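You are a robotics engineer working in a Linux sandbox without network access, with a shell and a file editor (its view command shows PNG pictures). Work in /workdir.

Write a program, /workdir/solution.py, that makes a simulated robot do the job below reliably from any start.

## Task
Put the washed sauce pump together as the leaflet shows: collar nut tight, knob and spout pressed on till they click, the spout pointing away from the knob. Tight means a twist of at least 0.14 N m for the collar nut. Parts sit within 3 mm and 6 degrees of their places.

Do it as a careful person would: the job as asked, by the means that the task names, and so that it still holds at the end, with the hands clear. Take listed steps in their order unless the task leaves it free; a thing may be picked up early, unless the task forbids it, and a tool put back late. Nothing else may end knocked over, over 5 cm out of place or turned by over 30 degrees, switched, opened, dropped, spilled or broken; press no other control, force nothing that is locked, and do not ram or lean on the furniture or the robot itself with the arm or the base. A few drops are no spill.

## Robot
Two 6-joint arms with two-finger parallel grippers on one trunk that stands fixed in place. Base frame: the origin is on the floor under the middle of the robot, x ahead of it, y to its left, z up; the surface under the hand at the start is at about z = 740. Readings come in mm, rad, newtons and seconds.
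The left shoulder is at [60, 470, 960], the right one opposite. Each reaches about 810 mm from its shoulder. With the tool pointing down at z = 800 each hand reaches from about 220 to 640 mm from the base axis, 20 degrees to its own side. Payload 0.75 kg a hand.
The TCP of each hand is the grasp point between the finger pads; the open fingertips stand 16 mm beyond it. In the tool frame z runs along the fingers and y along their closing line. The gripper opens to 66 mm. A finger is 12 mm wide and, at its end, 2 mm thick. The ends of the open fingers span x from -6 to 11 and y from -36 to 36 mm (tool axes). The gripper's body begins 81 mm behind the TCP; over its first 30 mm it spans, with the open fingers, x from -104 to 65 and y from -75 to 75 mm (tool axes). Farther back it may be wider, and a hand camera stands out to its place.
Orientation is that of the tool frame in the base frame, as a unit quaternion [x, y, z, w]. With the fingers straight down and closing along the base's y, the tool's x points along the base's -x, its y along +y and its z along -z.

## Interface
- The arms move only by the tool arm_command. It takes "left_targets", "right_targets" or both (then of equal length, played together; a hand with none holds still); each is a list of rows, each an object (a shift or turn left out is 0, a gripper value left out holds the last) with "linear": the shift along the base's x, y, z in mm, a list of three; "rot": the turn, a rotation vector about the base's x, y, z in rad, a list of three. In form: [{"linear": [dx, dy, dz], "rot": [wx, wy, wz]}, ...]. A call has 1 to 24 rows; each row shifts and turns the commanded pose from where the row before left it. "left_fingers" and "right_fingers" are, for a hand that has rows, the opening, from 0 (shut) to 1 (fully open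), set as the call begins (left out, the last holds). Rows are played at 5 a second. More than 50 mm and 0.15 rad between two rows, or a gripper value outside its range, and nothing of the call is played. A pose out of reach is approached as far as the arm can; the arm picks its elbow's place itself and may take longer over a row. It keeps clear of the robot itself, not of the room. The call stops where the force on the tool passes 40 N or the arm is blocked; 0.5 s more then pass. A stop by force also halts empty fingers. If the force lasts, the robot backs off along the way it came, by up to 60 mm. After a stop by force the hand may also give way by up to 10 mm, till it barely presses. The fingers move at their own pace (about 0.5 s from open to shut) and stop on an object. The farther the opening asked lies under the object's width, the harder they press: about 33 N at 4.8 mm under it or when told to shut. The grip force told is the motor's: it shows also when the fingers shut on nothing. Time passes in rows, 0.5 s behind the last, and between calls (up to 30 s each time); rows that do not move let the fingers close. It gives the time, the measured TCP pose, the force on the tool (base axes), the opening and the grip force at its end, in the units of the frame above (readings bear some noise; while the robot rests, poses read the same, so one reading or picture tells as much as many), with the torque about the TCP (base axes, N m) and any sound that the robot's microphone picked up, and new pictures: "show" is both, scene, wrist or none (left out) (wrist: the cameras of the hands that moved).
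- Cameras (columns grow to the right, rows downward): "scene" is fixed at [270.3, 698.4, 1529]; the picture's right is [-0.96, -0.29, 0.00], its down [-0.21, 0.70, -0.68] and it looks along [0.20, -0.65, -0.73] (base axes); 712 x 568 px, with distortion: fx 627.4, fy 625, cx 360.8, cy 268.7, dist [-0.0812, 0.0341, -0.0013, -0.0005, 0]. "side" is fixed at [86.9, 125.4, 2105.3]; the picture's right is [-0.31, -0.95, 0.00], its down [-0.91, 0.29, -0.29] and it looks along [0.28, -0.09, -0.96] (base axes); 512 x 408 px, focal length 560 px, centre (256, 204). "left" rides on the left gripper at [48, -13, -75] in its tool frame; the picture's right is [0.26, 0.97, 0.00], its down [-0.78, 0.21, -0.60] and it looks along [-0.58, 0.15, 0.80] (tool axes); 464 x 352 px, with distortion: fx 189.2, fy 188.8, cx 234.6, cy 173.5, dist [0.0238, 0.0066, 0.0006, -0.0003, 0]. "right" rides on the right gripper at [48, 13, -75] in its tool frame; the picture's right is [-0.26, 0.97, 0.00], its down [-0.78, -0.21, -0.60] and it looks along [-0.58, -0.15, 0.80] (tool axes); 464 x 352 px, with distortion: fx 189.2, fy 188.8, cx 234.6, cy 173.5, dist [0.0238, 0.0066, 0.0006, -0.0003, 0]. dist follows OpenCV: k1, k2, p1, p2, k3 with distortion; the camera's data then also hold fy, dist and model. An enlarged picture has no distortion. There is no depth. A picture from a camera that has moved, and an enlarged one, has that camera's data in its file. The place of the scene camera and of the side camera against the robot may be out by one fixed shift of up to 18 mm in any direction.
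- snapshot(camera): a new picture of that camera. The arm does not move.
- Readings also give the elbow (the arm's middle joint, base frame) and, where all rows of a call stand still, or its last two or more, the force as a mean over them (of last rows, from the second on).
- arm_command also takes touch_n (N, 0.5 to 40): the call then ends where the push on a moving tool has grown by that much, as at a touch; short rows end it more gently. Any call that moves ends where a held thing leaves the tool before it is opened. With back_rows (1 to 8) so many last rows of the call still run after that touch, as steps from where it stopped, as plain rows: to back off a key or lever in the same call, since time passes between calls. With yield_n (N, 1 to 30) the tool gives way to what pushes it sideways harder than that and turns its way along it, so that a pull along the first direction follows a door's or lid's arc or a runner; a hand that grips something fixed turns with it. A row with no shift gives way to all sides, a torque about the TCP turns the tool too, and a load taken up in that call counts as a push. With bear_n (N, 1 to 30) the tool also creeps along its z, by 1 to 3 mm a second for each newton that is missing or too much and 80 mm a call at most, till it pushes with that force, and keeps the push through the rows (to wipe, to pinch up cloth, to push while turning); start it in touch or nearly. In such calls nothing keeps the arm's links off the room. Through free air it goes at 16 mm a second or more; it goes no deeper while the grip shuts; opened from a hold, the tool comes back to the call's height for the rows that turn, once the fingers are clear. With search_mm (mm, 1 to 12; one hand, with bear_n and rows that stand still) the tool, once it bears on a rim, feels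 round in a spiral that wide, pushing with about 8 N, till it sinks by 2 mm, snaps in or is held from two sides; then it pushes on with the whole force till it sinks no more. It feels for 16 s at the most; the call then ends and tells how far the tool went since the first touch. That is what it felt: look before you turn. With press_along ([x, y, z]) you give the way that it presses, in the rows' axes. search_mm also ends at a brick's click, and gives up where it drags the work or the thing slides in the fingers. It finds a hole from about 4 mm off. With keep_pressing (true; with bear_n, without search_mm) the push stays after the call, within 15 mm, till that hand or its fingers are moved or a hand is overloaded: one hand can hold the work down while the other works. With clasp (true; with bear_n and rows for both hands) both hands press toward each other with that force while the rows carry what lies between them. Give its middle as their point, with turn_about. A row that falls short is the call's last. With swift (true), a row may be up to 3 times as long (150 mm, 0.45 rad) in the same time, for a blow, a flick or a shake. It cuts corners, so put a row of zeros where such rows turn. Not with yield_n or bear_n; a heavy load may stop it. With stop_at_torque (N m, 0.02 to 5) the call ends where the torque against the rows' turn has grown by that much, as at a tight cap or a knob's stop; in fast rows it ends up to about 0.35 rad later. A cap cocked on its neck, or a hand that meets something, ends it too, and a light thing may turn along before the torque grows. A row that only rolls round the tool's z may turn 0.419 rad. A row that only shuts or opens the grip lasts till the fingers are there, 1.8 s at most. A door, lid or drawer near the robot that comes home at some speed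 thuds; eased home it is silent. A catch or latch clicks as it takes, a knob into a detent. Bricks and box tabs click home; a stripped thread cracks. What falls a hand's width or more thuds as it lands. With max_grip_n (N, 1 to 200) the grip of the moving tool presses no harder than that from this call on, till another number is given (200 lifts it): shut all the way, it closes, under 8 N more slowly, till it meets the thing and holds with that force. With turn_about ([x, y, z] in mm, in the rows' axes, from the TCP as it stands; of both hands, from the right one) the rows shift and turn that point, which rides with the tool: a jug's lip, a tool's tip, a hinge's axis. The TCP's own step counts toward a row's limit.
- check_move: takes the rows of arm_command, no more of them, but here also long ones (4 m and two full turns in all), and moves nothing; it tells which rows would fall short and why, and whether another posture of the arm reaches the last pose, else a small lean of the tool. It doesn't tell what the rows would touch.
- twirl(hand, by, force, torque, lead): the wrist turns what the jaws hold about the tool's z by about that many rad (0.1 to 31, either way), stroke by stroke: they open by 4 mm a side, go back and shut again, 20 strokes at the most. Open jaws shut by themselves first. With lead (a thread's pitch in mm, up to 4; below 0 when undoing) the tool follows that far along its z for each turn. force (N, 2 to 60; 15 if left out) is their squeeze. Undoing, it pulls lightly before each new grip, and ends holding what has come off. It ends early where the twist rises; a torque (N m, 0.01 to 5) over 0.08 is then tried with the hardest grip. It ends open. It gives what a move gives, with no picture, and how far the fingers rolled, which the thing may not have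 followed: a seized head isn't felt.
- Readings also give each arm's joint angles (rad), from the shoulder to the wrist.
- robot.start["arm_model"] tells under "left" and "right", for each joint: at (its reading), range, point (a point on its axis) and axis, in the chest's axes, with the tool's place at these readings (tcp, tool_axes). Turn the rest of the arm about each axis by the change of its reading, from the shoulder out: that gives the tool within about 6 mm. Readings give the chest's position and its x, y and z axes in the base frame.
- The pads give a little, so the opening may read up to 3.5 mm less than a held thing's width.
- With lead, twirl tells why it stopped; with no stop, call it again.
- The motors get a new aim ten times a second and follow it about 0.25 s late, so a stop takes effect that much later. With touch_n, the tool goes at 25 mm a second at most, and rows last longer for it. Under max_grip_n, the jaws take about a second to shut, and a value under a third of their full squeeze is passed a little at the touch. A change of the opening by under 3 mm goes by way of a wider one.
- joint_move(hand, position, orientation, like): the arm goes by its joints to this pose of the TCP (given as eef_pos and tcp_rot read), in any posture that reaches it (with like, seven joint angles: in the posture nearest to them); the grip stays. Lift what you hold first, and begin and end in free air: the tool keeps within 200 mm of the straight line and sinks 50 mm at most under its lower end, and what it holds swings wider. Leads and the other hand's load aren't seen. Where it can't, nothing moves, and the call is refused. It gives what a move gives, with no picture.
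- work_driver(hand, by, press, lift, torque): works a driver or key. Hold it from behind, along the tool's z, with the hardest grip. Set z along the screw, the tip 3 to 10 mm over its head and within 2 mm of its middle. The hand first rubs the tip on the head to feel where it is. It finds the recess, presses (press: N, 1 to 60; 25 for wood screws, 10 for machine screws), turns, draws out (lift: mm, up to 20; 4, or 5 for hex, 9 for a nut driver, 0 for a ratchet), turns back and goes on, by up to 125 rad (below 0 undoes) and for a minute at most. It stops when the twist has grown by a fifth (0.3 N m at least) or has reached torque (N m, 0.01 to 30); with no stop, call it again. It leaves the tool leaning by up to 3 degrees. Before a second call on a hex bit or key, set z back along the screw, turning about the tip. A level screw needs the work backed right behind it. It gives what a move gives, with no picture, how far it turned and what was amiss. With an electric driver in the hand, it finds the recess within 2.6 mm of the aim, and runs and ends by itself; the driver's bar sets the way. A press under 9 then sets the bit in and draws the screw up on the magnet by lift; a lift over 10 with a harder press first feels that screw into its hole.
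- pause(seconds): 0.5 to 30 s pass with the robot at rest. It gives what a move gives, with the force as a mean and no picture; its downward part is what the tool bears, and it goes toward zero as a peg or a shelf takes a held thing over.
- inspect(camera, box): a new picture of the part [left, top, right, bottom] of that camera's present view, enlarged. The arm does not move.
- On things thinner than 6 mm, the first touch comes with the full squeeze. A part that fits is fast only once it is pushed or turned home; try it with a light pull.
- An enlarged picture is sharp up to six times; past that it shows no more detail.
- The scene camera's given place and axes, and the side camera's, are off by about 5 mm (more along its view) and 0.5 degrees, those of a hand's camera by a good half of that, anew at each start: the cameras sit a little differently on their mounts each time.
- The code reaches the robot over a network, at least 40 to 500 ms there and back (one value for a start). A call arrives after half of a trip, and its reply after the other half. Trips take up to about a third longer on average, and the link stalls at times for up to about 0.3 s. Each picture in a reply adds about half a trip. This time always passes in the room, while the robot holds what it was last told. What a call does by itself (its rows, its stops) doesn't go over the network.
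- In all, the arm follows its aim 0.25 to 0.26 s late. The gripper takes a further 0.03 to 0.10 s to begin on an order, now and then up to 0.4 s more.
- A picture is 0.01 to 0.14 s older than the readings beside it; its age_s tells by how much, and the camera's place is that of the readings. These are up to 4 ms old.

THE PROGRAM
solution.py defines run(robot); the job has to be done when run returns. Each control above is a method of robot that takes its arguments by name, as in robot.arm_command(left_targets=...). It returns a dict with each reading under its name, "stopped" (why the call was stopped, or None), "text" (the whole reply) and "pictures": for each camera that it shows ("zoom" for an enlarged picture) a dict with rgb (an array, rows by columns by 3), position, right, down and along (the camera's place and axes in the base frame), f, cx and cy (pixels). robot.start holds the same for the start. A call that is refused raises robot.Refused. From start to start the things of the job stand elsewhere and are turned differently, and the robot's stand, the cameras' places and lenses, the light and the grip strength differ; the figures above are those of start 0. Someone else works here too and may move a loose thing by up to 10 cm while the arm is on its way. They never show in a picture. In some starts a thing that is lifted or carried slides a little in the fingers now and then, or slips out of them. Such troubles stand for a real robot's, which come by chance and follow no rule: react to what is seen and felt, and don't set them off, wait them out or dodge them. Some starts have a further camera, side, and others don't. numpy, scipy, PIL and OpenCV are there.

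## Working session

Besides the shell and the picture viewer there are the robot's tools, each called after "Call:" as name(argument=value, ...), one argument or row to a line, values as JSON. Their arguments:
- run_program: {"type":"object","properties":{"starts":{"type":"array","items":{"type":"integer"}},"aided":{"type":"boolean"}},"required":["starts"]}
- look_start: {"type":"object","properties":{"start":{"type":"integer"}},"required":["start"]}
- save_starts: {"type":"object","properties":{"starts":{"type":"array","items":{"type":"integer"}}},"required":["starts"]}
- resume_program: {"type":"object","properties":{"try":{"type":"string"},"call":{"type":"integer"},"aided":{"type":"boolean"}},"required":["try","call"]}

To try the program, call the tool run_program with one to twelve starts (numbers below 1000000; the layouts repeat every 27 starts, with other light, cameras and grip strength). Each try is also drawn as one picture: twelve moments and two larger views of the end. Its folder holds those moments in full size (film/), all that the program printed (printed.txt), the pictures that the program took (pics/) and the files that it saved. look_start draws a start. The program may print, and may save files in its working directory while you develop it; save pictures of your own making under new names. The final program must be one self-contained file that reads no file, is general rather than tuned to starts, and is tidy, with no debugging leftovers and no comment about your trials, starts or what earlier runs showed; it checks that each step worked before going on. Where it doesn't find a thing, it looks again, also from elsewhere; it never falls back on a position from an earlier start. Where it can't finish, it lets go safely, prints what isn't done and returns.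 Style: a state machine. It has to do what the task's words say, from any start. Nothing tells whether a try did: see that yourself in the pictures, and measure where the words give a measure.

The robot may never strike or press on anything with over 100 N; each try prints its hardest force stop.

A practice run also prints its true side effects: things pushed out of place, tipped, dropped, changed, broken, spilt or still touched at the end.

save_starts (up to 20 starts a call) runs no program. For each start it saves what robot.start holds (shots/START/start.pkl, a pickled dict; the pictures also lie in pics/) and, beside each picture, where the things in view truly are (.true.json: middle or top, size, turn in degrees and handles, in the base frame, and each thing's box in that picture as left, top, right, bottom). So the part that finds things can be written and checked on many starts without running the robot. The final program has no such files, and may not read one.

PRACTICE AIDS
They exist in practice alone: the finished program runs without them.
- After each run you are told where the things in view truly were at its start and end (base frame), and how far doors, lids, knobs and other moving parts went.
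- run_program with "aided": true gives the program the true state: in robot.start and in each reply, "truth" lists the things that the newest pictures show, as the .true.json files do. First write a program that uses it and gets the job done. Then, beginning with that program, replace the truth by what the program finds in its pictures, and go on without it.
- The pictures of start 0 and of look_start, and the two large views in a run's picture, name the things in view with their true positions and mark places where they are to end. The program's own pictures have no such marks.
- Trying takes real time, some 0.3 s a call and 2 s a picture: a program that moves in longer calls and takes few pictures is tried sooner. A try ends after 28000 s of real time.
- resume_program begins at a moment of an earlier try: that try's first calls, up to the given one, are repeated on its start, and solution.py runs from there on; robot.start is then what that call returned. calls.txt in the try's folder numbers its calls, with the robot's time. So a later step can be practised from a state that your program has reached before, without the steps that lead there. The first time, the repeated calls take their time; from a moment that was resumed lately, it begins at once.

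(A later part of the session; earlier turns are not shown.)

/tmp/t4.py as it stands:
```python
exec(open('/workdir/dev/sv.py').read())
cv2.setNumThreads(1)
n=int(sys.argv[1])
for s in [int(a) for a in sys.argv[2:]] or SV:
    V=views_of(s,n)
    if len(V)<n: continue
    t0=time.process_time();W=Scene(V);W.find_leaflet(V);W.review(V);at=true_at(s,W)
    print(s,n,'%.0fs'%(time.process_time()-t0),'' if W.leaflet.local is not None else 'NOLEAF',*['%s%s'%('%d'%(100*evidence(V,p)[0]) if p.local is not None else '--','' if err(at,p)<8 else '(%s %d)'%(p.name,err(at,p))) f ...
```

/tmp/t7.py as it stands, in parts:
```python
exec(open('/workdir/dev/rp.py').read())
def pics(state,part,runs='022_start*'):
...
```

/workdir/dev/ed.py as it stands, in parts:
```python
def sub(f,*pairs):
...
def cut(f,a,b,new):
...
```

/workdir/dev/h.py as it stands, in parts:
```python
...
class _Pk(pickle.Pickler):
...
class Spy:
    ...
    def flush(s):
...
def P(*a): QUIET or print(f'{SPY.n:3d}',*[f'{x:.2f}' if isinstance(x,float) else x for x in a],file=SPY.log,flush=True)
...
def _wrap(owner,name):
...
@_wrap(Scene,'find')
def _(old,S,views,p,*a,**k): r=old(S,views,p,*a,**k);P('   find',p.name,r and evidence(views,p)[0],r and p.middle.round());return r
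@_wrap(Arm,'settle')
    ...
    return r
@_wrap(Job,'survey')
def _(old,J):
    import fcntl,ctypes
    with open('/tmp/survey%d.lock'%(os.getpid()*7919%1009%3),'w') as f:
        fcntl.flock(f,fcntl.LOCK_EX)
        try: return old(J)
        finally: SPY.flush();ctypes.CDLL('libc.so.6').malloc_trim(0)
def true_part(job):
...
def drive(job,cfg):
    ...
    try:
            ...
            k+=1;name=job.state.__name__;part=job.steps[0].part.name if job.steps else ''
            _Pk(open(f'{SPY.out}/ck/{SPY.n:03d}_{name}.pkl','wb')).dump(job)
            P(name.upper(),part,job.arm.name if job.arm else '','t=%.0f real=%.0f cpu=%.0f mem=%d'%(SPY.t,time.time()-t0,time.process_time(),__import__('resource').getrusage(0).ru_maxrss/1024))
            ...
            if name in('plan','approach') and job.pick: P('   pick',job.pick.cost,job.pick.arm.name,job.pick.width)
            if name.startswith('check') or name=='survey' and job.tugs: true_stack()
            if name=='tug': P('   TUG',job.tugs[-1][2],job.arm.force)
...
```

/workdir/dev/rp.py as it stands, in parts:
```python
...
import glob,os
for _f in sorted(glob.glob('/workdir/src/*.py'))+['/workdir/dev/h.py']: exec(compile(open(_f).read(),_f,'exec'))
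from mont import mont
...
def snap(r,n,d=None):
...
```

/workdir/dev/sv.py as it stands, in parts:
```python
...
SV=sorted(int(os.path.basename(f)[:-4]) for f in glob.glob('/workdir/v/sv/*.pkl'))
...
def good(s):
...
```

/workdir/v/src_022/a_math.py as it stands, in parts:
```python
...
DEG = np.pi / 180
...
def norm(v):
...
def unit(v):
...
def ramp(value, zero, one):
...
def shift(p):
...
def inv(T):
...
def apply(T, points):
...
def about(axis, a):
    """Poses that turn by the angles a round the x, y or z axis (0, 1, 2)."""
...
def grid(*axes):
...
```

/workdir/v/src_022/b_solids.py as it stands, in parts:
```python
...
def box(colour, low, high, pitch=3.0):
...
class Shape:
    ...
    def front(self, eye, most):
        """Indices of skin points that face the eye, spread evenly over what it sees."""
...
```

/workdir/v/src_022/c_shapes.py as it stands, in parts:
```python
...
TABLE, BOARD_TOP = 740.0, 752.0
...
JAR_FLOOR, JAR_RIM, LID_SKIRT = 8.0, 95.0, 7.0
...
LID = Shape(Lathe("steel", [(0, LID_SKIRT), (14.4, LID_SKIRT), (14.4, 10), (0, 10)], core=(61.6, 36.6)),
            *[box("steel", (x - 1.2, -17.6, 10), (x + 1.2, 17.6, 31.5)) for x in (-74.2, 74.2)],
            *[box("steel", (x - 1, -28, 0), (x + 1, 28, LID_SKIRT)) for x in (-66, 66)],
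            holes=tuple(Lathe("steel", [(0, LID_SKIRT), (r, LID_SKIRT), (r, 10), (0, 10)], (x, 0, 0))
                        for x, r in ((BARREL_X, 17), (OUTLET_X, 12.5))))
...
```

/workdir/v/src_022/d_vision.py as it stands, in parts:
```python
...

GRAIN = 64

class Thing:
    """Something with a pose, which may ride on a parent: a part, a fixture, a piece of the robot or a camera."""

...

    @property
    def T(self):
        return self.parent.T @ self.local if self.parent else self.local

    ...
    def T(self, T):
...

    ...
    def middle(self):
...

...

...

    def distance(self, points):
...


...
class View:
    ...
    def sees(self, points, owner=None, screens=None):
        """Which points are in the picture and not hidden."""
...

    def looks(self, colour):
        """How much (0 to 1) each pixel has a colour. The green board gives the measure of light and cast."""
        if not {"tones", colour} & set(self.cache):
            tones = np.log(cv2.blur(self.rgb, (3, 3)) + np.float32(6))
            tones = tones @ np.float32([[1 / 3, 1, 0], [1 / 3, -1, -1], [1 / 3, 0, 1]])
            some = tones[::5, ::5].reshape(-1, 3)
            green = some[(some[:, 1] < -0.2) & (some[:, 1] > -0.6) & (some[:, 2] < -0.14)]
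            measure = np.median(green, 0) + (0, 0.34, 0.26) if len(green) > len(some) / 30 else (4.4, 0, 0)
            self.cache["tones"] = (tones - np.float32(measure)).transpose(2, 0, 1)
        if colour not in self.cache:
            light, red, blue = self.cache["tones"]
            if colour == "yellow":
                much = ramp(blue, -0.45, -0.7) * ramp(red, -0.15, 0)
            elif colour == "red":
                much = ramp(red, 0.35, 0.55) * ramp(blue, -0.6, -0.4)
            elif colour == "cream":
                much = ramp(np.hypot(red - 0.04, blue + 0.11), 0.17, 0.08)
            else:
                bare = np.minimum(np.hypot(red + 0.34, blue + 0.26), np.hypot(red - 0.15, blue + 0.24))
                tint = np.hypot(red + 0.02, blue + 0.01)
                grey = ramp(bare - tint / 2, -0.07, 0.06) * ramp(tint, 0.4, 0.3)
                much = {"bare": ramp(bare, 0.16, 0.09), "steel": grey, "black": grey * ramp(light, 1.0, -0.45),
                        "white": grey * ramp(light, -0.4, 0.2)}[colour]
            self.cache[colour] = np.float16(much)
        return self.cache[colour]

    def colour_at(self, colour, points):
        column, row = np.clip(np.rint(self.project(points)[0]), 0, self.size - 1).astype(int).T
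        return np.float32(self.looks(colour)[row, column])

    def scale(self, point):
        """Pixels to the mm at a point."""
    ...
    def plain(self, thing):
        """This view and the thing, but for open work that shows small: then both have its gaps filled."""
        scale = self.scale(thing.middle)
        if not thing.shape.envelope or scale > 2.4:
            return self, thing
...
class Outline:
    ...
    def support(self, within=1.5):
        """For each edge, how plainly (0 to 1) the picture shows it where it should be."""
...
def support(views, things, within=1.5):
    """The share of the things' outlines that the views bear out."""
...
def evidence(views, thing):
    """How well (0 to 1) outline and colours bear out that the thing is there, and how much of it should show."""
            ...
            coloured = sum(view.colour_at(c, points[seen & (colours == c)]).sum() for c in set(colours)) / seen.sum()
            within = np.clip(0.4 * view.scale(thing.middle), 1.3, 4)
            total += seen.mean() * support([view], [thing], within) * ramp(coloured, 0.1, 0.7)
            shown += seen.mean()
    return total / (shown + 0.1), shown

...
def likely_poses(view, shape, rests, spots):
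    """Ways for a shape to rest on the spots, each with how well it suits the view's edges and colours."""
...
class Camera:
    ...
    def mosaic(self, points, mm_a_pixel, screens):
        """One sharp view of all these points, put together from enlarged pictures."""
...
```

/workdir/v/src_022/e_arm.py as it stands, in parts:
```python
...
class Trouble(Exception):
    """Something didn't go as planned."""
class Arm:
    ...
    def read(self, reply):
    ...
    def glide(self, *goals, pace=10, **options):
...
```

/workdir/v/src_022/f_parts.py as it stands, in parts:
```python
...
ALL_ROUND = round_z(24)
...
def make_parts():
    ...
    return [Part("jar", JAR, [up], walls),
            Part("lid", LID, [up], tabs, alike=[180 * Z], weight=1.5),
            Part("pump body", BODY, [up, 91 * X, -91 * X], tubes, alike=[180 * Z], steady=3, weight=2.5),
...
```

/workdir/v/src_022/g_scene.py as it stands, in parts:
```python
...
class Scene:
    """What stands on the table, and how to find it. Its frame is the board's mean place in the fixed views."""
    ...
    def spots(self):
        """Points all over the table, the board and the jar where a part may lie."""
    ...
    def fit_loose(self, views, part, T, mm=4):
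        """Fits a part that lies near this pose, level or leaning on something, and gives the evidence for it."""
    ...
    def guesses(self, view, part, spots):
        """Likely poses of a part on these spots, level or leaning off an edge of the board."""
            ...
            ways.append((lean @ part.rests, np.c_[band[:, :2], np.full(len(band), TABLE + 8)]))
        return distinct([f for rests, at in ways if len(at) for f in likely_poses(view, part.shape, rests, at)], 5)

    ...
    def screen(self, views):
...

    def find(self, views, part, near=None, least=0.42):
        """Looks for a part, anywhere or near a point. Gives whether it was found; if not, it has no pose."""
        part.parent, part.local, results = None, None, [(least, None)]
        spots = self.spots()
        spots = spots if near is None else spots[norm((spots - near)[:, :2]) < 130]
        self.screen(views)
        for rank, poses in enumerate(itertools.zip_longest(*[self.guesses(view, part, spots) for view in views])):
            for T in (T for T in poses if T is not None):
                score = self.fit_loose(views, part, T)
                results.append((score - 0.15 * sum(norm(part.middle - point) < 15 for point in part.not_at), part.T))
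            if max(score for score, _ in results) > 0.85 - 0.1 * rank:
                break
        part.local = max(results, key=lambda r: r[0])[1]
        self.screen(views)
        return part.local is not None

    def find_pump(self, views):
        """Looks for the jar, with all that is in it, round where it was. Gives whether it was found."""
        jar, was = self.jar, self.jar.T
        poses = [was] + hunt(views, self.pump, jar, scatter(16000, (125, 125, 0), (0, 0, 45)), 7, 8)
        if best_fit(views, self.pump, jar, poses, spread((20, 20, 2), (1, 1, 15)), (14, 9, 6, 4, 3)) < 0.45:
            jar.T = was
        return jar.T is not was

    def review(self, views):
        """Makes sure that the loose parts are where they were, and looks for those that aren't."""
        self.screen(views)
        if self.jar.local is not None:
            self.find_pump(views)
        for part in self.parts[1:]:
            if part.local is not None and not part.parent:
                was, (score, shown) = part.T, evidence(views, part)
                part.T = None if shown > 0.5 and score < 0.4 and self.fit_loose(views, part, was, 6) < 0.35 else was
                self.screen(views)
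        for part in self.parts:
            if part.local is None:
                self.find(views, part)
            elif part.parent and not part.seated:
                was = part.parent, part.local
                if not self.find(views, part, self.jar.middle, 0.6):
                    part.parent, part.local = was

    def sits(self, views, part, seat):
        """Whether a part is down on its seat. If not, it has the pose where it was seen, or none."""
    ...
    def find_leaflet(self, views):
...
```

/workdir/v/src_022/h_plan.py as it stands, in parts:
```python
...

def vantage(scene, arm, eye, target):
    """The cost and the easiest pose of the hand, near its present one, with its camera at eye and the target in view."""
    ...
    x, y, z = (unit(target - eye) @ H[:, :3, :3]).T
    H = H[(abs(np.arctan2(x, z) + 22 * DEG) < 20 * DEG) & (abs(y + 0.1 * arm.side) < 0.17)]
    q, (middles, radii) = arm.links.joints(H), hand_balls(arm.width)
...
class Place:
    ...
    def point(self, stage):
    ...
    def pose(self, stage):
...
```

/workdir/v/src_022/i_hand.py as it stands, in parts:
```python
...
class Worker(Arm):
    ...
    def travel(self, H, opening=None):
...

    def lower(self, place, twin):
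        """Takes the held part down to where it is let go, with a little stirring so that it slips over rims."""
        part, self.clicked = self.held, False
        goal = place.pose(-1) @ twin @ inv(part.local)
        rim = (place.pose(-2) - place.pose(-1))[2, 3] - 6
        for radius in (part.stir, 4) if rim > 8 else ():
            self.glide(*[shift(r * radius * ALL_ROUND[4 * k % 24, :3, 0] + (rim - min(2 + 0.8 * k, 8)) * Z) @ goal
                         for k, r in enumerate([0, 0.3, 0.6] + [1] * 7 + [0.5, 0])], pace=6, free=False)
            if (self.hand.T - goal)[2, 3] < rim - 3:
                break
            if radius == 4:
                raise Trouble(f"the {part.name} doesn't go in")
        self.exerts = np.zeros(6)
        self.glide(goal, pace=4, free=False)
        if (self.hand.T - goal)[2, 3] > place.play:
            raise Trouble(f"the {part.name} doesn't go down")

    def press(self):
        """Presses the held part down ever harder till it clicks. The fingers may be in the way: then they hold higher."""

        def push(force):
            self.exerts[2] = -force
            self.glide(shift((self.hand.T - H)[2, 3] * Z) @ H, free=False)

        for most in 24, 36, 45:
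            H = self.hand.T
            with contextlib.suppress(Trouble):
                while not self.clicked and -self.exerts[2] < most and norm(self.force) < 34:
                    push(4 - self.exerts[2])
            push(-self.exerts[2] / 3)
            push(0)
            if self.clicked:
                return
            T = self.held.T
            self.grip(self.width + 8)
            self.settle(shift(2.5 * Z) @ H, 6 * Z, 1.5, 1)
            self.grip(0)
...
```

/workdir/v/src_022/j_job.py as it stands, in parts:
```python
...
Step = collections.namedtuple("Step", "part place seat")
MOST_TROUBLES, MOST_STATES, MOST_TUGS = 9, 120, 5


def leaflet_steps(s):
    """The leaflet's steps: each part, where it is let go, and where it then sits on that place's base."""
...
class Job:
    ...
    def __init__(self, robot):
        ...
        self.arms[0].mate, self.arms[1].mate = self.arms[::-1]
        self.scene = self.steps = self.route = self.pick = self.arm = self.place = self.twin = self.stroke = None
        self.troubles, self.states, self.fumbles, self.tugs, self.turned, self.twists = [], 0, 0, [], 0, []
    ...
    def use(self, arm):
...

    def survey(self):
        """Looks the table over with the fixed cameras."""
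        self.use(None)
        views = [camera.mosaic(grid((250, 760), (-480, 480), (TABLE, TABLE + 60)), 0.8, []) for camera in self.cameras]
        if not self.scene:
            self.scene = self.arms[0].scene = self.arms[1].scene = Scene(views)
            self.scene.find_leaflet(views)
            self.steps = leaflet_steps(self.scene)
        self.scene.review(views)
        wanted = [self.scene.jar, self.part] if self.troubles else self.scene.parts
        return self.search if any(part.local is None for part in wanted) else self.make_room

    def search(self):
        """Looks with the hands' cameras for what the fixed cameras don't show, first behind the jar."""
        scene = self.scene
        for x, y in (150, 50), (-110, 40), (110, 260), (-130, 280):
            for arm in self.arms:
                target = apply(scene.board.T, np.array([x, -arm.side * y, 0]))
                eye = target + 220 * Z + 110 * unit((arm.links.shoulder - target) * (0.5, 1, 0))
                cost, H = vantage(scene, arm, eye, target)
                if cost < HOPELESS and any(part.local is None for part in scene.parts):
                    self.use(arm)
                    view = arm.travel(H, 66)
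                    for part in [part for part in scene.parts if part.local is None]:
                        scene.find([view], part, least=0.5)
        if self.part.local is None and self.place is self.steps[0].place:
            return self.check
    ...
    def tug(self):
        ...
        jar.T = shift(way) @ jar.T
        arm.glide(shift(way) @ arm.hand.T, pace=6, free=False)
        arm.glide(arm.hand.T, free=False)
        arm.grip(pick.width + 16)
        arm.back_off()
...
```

View /workdir/v/a.png

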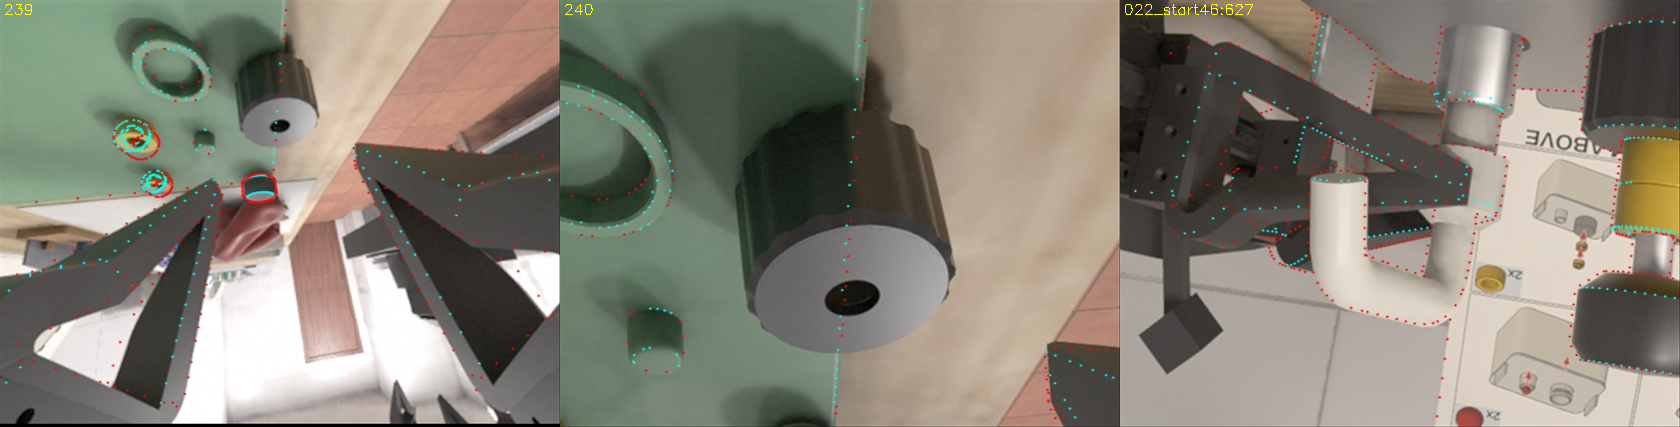

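```bash
cd /workdir && sed -n '2,8p' /tmp/t7.py >> dev/rp.py && cat > /tmp/t8.py <<'E'
exec(open('/workdir/dev/sv.py').read())
cv2.setNumThreads(1)
def col(view,thing):
    view,thing=view.plain(thing)
    index = thing.shape.front(apply(inv(thing.T), view.eye.T[:3, 3]), 80);points = apply(thing.T, thing.shape.skin[index])
    seen, colours = view.sees(points, thing), thing.shape.colour[index]
    if seen.sum()>30: return sum(view.colour_at(c, points[seen & (colours == c)]).sum() for c in set(colours)) / seen.sum()
R=collections.defaultdict(list)
for nm in('body','lid','ball','spring','plunger','nut','knob','spout'):
    for r,n in pics('TAKE',nm,'02[02]_start*')[::2]:
        v=snap(r,n);ts=[t for t in v.screens if nm in t.name]
        if ts: R['close '+nm].append((col(v,min(ts,key=lambda t:norm(t.middle-v.eye.T[:3,3]))),r[:3]+r[9:]+':%d'%n))
B=[]
for s in SV:
    if s in(13,14): continue
    V,W=good(s)
    for i,v in enumerate(V):
        for p in W.parts:
            if p.local is not None: R['far '+p.name].append((col(v,p),f'{s}/{i}'))
        pts=W.spots()[::37]+2*Z;pts=pts[v.sees(pts)&(abs(apply(inv(W.board.T),pts))[:,:2]<(190,310)).all(1)&(W.jar.distance(pts)>10)];B.append([v.colour_at(c,pts).mean() for c in('cream','steel','black','white','yellow','red')])
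for k,x in R.items(): x=sorted(a for a in x if a[0] is not None);print(k,len(x),'med %.2f'%x[len(x)//2][0],*['%.2f@%s'%a for a in x[:3]])
print('bare',(100*np.median(B,0)).round(),(100*np.max(B,0)).round())
E
python3 /tmp/t8.py; cat > /tmp/e.py <<'E'
import sys;sys.path.insert(0,'/workdir/dev')
from ed import *
cut('src/d_vision.py','    def looks(self','    def colour_at','''    def looks(self, colour):
        """How much (0 to 1) each pixel has a colour. The board gives the measure of light and of a warm or cool cast."""
        if not {"tones", colour} & set(self.cache):
            tones = np.log(cv2.blur(self.rgb, (3, 3)) + np.float32(6))
            tones = tones @ np.float32([[1 / 3, 1, 0], [1 / 3, -1, -1], [1 / 3, 0, 1]])
            some = tones[::5, ::5].reshape(-1, 3)
            green = some[(some[:, 1] < -0.17) & (some[:, 1] > -0.6) & (some[:, 2] < -0.14)]
            board = np.median(green, 0) if len(green) > len(some) / 30 else np.array([4.4, -0.34, -0.28])
            measure = np.float32(np.r_[board[0], board @ (0, 0.43, -0.52) * np.array([1, -1.1])])
            self.cache["tones"] = np.float16(tones - measure).transpose(2, 0, 1), board - measure
        if colour not in self.cache:
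            (light, red, blue), board = map(np.float32, self.cache["tones"])
            if colour == "yellow":
                much = ramp(blue, -0.47, -0.72) * ramp(red, -0.15, 0)
            elif colour == "red":
                much = ramp(red, 0.35, 0.55) * ramp(blue, -0.6, -0.4)
            elif colour == "cream":
                much = ramp(np.hypot(red - 0.03, blue + 0.15), 0.16, 0.08)
            else:
                bare = np.minimum(np.hypot(red - board[1], blue - board[2]), np.hypot(red - 0.155, blue + 0.265))
                tint = np.hypot(red + 0.01, blue + 0.03)
                grey = ramp(bare - tint / 2, -0.07, 0.06) * ramp(tint, 0.4, 0.3)
                much = {"steel": grey, "white": grey * ramp(light, -0.4, 0.2),
                        "black": np.maximum(grey * ramp(light, 1.0, -0.45), ramp(light, -0.55, -1.0))}[colour]
            self.cache[colour] = np.float16(much)
        return self.cache[colour]

''')
sub('src/c_shapes.py','''            *[box("steel", (x - 1.2, -17.6, 10), (x + 1.2, 17.6, 31.5)) for x in (-74.2, 74.2)],
            *[box("steel", (x - 1, -28, 0), (x + 1, 28, LID_SKIRT)) for x in (-66, 66)],
''','''            *[box("steel", (x - 1.5, -17.3, 10), (x + 1.5, 17.3, 31.5)) for x in (-74, 74)],
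            *[box("steel", (x - 1, -28, 0), (x + 1, 28, LID_SKIRT)) for x in (-65, 65)],
            *[box("steel", (-51.5, y - 1, 0), (51.5, y + 1, LID_SKIRT)) for y in (-39.5, 39.5)],
''')
sub('src/f_parts.py','74.2','74')
E
python3 /tmp/e.py; echo; python3 /tmp/t8.py
```

```text
close body 20 med 0.83 0.67@02014:27 0.77@02241:73 0.79@02230:25
close lid 19 med 0.98 0.94@02241:142 0.95@0207:67 0.95@02234:111
close ball 20 med 0.93 0.89@0207:119 0.90@02241:267 0.90@02234:157
close spring 11 med 0.94 0.82@02014:186 0.85@02241:298 0.91@02234:221
close plunger 10 med 0.89 0.64@02227:354 0.79@0207:228 0.81@02228:206
close nut 10 med 0.59 0.21@02227:389 0.24@0207:264 0.24@02018:279
close knob 10 med 0.71 0.34@02234:544 0.45@02018:563 0.57@02227:632
close spout 17 med 0.95 0.82@02241:691 0.84@02018:605 0.90@02246:645
far jar 49 med 0.91 0.40@8/0 0.41@5/0 0.56@41/0
far lid 49 med 1.00 0.96@0/0 0.96@16/0 0.97@19/1
far pump body 47 med 0.90 0.67@41/0 0.75@10/0 0.78@19/0
far collar nut 47 med 0.83 0.48@5/0 0.52@43/0 0.56@8/0
far knob 49 med 0.87 0.57@18/1 0.61@43/0 0.65@5/0
far spout 48 med 0.97 0.83@27/0 0.83@43/0 0.85@5/0
far plunger 49 med 0.88 0.62@9/0 0.63@5/0 0.65@34/0
far spring 49 med 0.91 0.63@8/1 0.63@7/1 0.64@6/1
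far ring 96 med 0.98 0.48@5/0 0.49@41/0 0.60@8/0
far ball 98 med 0.84 0.69@5/0 0.70@41/0 0.70@43/0
bare [1. 2. 1. 1. 0. 0.] [10. 11.  6. 10.  0.  0.]

close body 20 med 0.84 0.67@02014:27 0.78@02241:73 0.79@02230:25
close lid 18 med 0.98 0.95@02230:80 0.95@02243:88 0.95@02245:98
close ball 20 med 0.93 0.90@02241:267 0.90@0207:119 0.91@02234:157
close spring 11 med 0.95 0.83@02014:186 0.86@02241:298 0.93@02234:221
close plunger 10 med 0.91 0.64@02227:354 0.80@0207:228 0.81@02228:206
close nut 10 med 0.86 0.21@02227:389 0.50@02018:279 0.55@02245:335
close knob 10 med 0.86 0.51@02234:544 0.80@02241:649 0.80@02246:560
close spout 17 med 0.95 0.82@02241:691 0.85@02018:605 0.90@02246:645
far jar 49 med 0.93 0.47@4/1 0.77@41/0 0.86@17/1
far lid 49 med 1.00 0.93@0/0 0.96@41/1 0.96@18/1
far pump body 47 med 0.90 0.68@41/0 0.76@10/0 0.77@19/0
far collar nut 47 med 0.93 0.67@5/0 0.72@15/1 0.81@43/0
far knob 49 med 0.94 0.68@18/1 0.78@5/0 0.80@43/0
far spout 48 med 0.97 0.83@27/0 0.83@43/0 0.84@8/0
far plunger 49 med 0.89 0.64@9/0 0.66@5/0 0.67@10/0
far spring 49 med 0.91 0.63@8/1 0.64@6/1 0.64@7/1
far ring 96 med 0.98 0.49@5/0 0.49@41/0 0.56@8/0
far ball 98 med 0.84 0.71@41/0 0.74@30/1 0.74@5/0
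bare [1. 2. 2. 1. 0. 0.] [14. 12. 11. 10.  0.  0.]
```

```bash
cd /workdir && cat > /tmp/e.py <<'E'
import sys;sys.path.insert(0,'/workdir/dev')
from ed import *
sub('src/d_vision.py','''            within = np.clip(0.4 * view.scale(thing.middle), 1.3, 4)
            total += seen.mean() * support([view], [thing], within) * ramp(coloured, 0.1, 0.7)
''','''            within = np.clip(0.4 * view.scale(thing.middle), 1.3, 4)
            enough = 0.3 if view.scale(thing.middle) > CLOSE else 0.7
            total += seen.mean() * support([view], [thing], within) * ramp(coloured, enough / 7, enough)
''','scale > 2.4','scale > CLOSE','GRAIN = 64','GRAIN, CLOSE = 64, 2.4')
cut('src/g_scene.py','    def find(self','    def find_pump','''    def find(self, views, part, near=None, least=0.42):
        """Looks for a part where it was, then anywhere or near a point. Gives the evidence; with none, it has no pose."""

        def weigh(T, bonus=0.0):
            score = self.fit_loose(views, part, T) - 0.3 * ramp(evidence(views, part)[1], 0.8, 0.1) * (not bonus)
            doubt = 0.2 * sum(norm(part.middle - point) < 20 for point in part.not_at)
            results.append((score + bonus - doubt, score - doubt, part.T))
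            return max(result[0] for result in results)

        results = [(least, 0, None)]
        self.screen(views)
        if part.local is None or part.parent or weigh(part.T, 0.15) < 0.8:
            part.parent = part.local = None
            spots = self.spots()
            spots = spots if near is None else spots[norm((spots - near)[:, :2]) < 130]
            self.screen(views)
            for rank, poses in enumerate(itertools.zip_longest(*[self.guesses(view, part, spots) for view in views])):
                if max(weigh(T) for T in poses if T is not None) > 0.85 - 0.06 * rank:
                    break
        _, score, part.local = max(results, key=lambda result: result[0])
        self.screen(views)
        return score

''')
cut('src/g_scene.py','    def review(self','    def sits','''    def review(self, views):
        """Makes sure where the parts are that aren't fitted yet. Gives the evidence for each, and from how many views."""
        self.screen(views)
        if self.jar.local is None:
            self.find(views, self.jar)
        else:
            self.find_pump(views)
        scores = {part: 0 for part in self.parts[1:] if not part.seated}
        for part in 2 * list(scores):
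            was = part.parent, part.local
            if part.parent and not self.find(views, part, self.jar.middle, 0.6):
                (part.parent, part.local), scores[part] = was, 1
            elif scores[part] < 0.6 and (part.local is None or evidence(views, part)[1] > 0.5):
                scores[part] = self.find(views, part)
        return {part: (score, evidence(views, part)[1] if score else 0) for part, score in scores.items()}

''')
sub('src/g_scene.py','''likely_poses(view, part.shape, rests, at)], 5)''','''likely_poses(view, part.shape, rests, at)], 7)''')
sub('src/h_plan.py','def vantage(scene, arm, eye, target):','def vantage(scene, arm, eye, target, off_fingers=22):','+ 22 * DEG) < 20','+ off_fingers * DEG) < 20')
sub('src/i_hand.py','''    @property
    def holds''','''    def overview(self, target, height):
        """A sharp view of the table round a target, from as nearly above it as the arm allows."""
        toward, choices = unit((self.links.shoulder - target) * (0.5, 1, 0)), []
        for slant in 0.3, 0.55, 0.8, 1.1:
            cost, H = vantage(self.scene, self, target + height * (Z + slant * toward), target, 50)
            choices.append((cost + 12 * slant, H))
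        self.travel(min(choices, key=lambda choice: choice[0])[1], 66)
        fingers = [Thing(finger.shape, finger.T, margin=finger.margin) for finger in self.fingers]
        view = self.camera.mosaic(target + 0.75 * height * ALL_ROUND[:, :3, 0], 0.9, fingers)
        view.eye = Thing(None, view.eye.T)
        return view

    @property
    def holds''')
cut('src/i_hand.py','    def lower(self','    def press','''    def lower(self, place, twin):
        """Takes the held part down to where it is let go. Where it catches on a rim, it is stirred till it slips over."""
        part, self.clicked = self.held, False
        goal = place.pose(-1) @ twin @ inv(part.local)
        rim = (place.pose(-2) - place.pose(-1))[2, 3] - 6

        def height():
            return (self.hand.T - goal)[2, 3]

        def stir(radii, heights):
            ways = about(2, np.arange(len(radii)))[:, :3, 0]
            self.glide(*[shift(r * way + z * Z) @ goal for r, way, z in zip(radii, ways, heights)], pace=6, free=False)

        def work_down(to):
            for radius in 2.5, 3.5, 5:
                if height() > to:
                    stir(radius * np.sin(np.linspace(0, np.pi, 22)), height() - np.linspace(-2, 7, 22))
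            if height() > to:
                raise Trouble(f"the {part.name} doesn't go in")

        if rim > 8:
            stir(part.stir * np.r_[0, 0, 0, 0.3, 0.6, [1] * 6, 0.5, 0], rim - np.minimum(np.arange(13) - 1, 8))
            work_down(rim - 3)
        self.exerts = np.zeros(6)
        self.glide(goal, pace=4, free=False)
        work_down(place.play)

    def drag(self, way):
        """Pulls what the fingers hold so far along the table, aiming beyond by as much as the arm gives."""
        goal, beyond = shift(way) @ self.hand.T, np.zeros(3)
        for _ in range(3):
            self.glide(shift(beyond) @ goal, pace=6, free=False)
            beyond = np.clip(beyond + (goal - self.hand.T)[:3, 3] * (1, 1, 0), -28, 28)
        self.glide(self.hand.T, free=False)

''')
sub('src/f_parts.py','alike=[180 * Z], weight=1.5)','alike=[180 * Z], weight=1.5, stir=0)')
cut('src/j_job.py','    def survey(self','        if self.part.local is None and self.place is','''    def survey(self):
        """Looks the table over with the fixed cameras."""
        self.use(None)
        table = grid((250, 760), (-480, 480), (TABLE, TABLE + 60))
        self.views = [camera.mosaic(table, 0.8, []) for camera in self.cameras]
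        if not self.scene:
            self.scene = self.arms[0].scene = self.arms[1].scene = Scene(self.views)
            self.scene.find_leaflet(self.views)
            self.steps = leaflet_steps(self.scene)
        return self.search

    def search(self):
        """Finds the parts. As long as one is missing or in doubt, the hands look from further places."""
        scene, views, self.views = self.scene, self.views, None
        found = scene.review(views)
        for x, y, height, enough, often in OUTLOOKS:
            wanted = [found[self.part]] if self.troubles else found.values()
            if scene.jar.local is not None and all(score > enough and shown > often for score, shown in wanted):
                break
            for arm in self.arms:
                self.use(arm)
                views.append(arm.overview(apply(scene.board.T, np.array([x, -arm.side * y, 0])), height))
            found = scene.review(views)
''')
sub('src/j_job.py','''        arm.glide(shift(way) @ arm.hand.T, pace=6, free=False)
        arm.glide(arm.hand.T, free=False)
''','''        arm.drag(way)
''','''MOST_TUGS = 9, 120, 5
''','''MOST_TUGS = 9, 120, 5
# Where on the board the hands look, from how high, and what evidence from how many views spares them that.
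OUTLOOKS = (-20, 150, 320, 0.6, 1.2), (130, 60, 240, 0.5, 0), (-130, 270, 260, 0.45, 0), (110, 280, 260, 0, 0)
''','self.scene = self.steps = self.route','self.scene = self.views = self.steps = self.route')
sub('dev/h.py','''@_wrap(Job,'survey')
def _(old,J):
''','''@_wrap(Scene,'review')
def _(old,*a):
''','''        try: return old(J)
        finally: SPY.flush();''','''        try: r=old(*a);P('   review',len(a[1]),*['%d/%.1f'%(100*x,y) for x,y in r.values()]);return r
        finally: SPY.flush();[v.cache.clear() for v in a[1]];''',
'''r=old(S,views,p,*a,**k);P('   find',p.name,r and evidence(views,p)[0],r and p.middle.round());return r''','''
    m=p.middle if p.local is not None else 0*X;r=old(S,views,p,*a,**k)
    if not r or norm(m-p.middle)>6: P('   find',p.name,r,r and p.middle.round())
    return r''',
'''            _Pk(open(''','''            if name!='search': _Pk(open(''',"name=='survey' and job.tugs","name=='search' and job.tugs")
E
python3 /tmp/e.py; export OMP_NUM_THREADS=1 OPENBLAS_NUM_THREADS=1; (python3 /tmp/t4.py 1 0 1 2 3 4 5 6 7 8 9 10 11 12 14 > v/1.txt 2>&1 & python3 /tmp/t4.py 1 15 16 17 18 19 27 28 30 34 41 43 45 46 > v/2.txt 2>&1; wait); cat v/1.txt v/2.txt
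```

```text
0 1 17s  76 81 64 70 73(knob 247) 57 74 --(spring 999) 77 --(ring 999) 87 87
1 1 9s  82 75 71 78 82 83 76 80 83 83 86 86
2 1 8s  81 80 66 77 78 83 76 71(spring 11) 85 82 86 86
3 1 7s  78 77 64 73 84 73 78 69 81 80 86 82
4 1 9s  80 81 73 76 73 71(spout 8) 82 58(spring 8) 85 83 87 86
5 1 10s  75 79 73 74 77 74 65 52(spring 100) 66 48 86 79
6 1 7s  76 78 --(pump body 999) 76 86 80 71 77 85 84 86 86
7 1 7s  79 77 72 76 85 74 80 76(spring 15) 85 81 86 86
8 1 11s  68 78 72 70 77(knob 10) 74 56 68(spring 17) 75 48 85 84
9 1 10s  84 83 78 79 69 75 54 77 85 66 86 85
10 1 10s  82 84 74 66(collar nut 10) 73 76 65 79(spring 12) 81 71 86 81
11 1 12s  81 81 70 76 73 79 69 68 80 80 86 86
12 1 11s  80 76 56 79 79 80 66 77 85 81 86 86
14 1 13s  78 77 70 76 63 82 54 57 74 66 86 86
15 1 11s  81 79 66 70 83 81 78 64 85 84 86 74
16 1 11s  79 75 --(pump body 999) 78 85 83 76 75 85 85 86 81
17 1 10s  76 78 --(pump body 999) 71 86 77 71 78 85 80 86 86
18 1 8s  78 77 75 --(collar nut 999) 83 77 78 76 86 85 86 86
19 1 9s  78 77 65 67 77 80 67 72 86 81 86 86
27 1 11s  83 85 57 68 77 75 76 63 77 62 86 86
28 1 7s  80 75 73 76 68 75 72 83 84 83 87 87
30 1 7s  80 78 59 74 83 68 67 73 74 80 77 77
34 1 8s  79 84 74 77 71 80 70 70 75 73 86 85
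41 1 11s  70 79 74 76 71 80 63 66 79 49 83 82
43 1 11s  75 74 73 80 75 71 68 72(spring 11) 85 79 84 83
45 1 11s  78 77 74 --(collar nut 999) 82(knob 9) 77 81 79 86 84 87 86
46 1 10s  79 83 67 72 74 80 67 68 84 79 87 86
```

```bash
cd /workdir; ls; wc -l src/*.py dev/*.py; cat dev/cfg.json; ls runs 2>/dev/null | tail -20
```

```text
dev
logs
pics
runs
shots
solution.py
src
start0
v
   121 src/a_math.py
   240 src/b_solids.py
    75 src/c_shapes.py
   435 src/d_vision.py
   220 src/e_arm.py
    95 src/f_parts.py
   222 src/g_scene.py
   266 src/h_plan.py
   286 src/i_hand.py
   321 src/j_job.py
    74 dev/base.py
     5 dev/build.py
   121 dev/dims.py
     9 dev/ed.py
   155 dev/h.py
    23 dev/lay.py
    17 dev/lib.py
    17 dev/mont.py
     9 dev/off.py
    54 dev/rp.py
    10 dev/show.py
    16 dev/stats.py
    42 dev/sv.py
    48 dev/t_coil.py
    15 dev/t_d.py
    14 dev/t_find.py
    37 dev/t_helix.py
    33 dev/t_id.py
    25 dev/t_id2.py
    16 dev/t_k.py
     9 dev/t_lid.py
    27 dev/t_plan.py
    42 dev/t_survey.py
    11 dev/tr.py
    17 dev/x_nut.py
    30 dev/x_side.py
  3157 total
{"troubles":4,"noside":0.4}
020_start18
020_start2
020_start3
020_start6
020_start7
020_start8
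020_start9
021_start11
021_start17
021_start19
021_start6
021_start8
022_start27
022_start28
022_start30
022_start34
022_start41
022_start43
022_start45
022_start46
```

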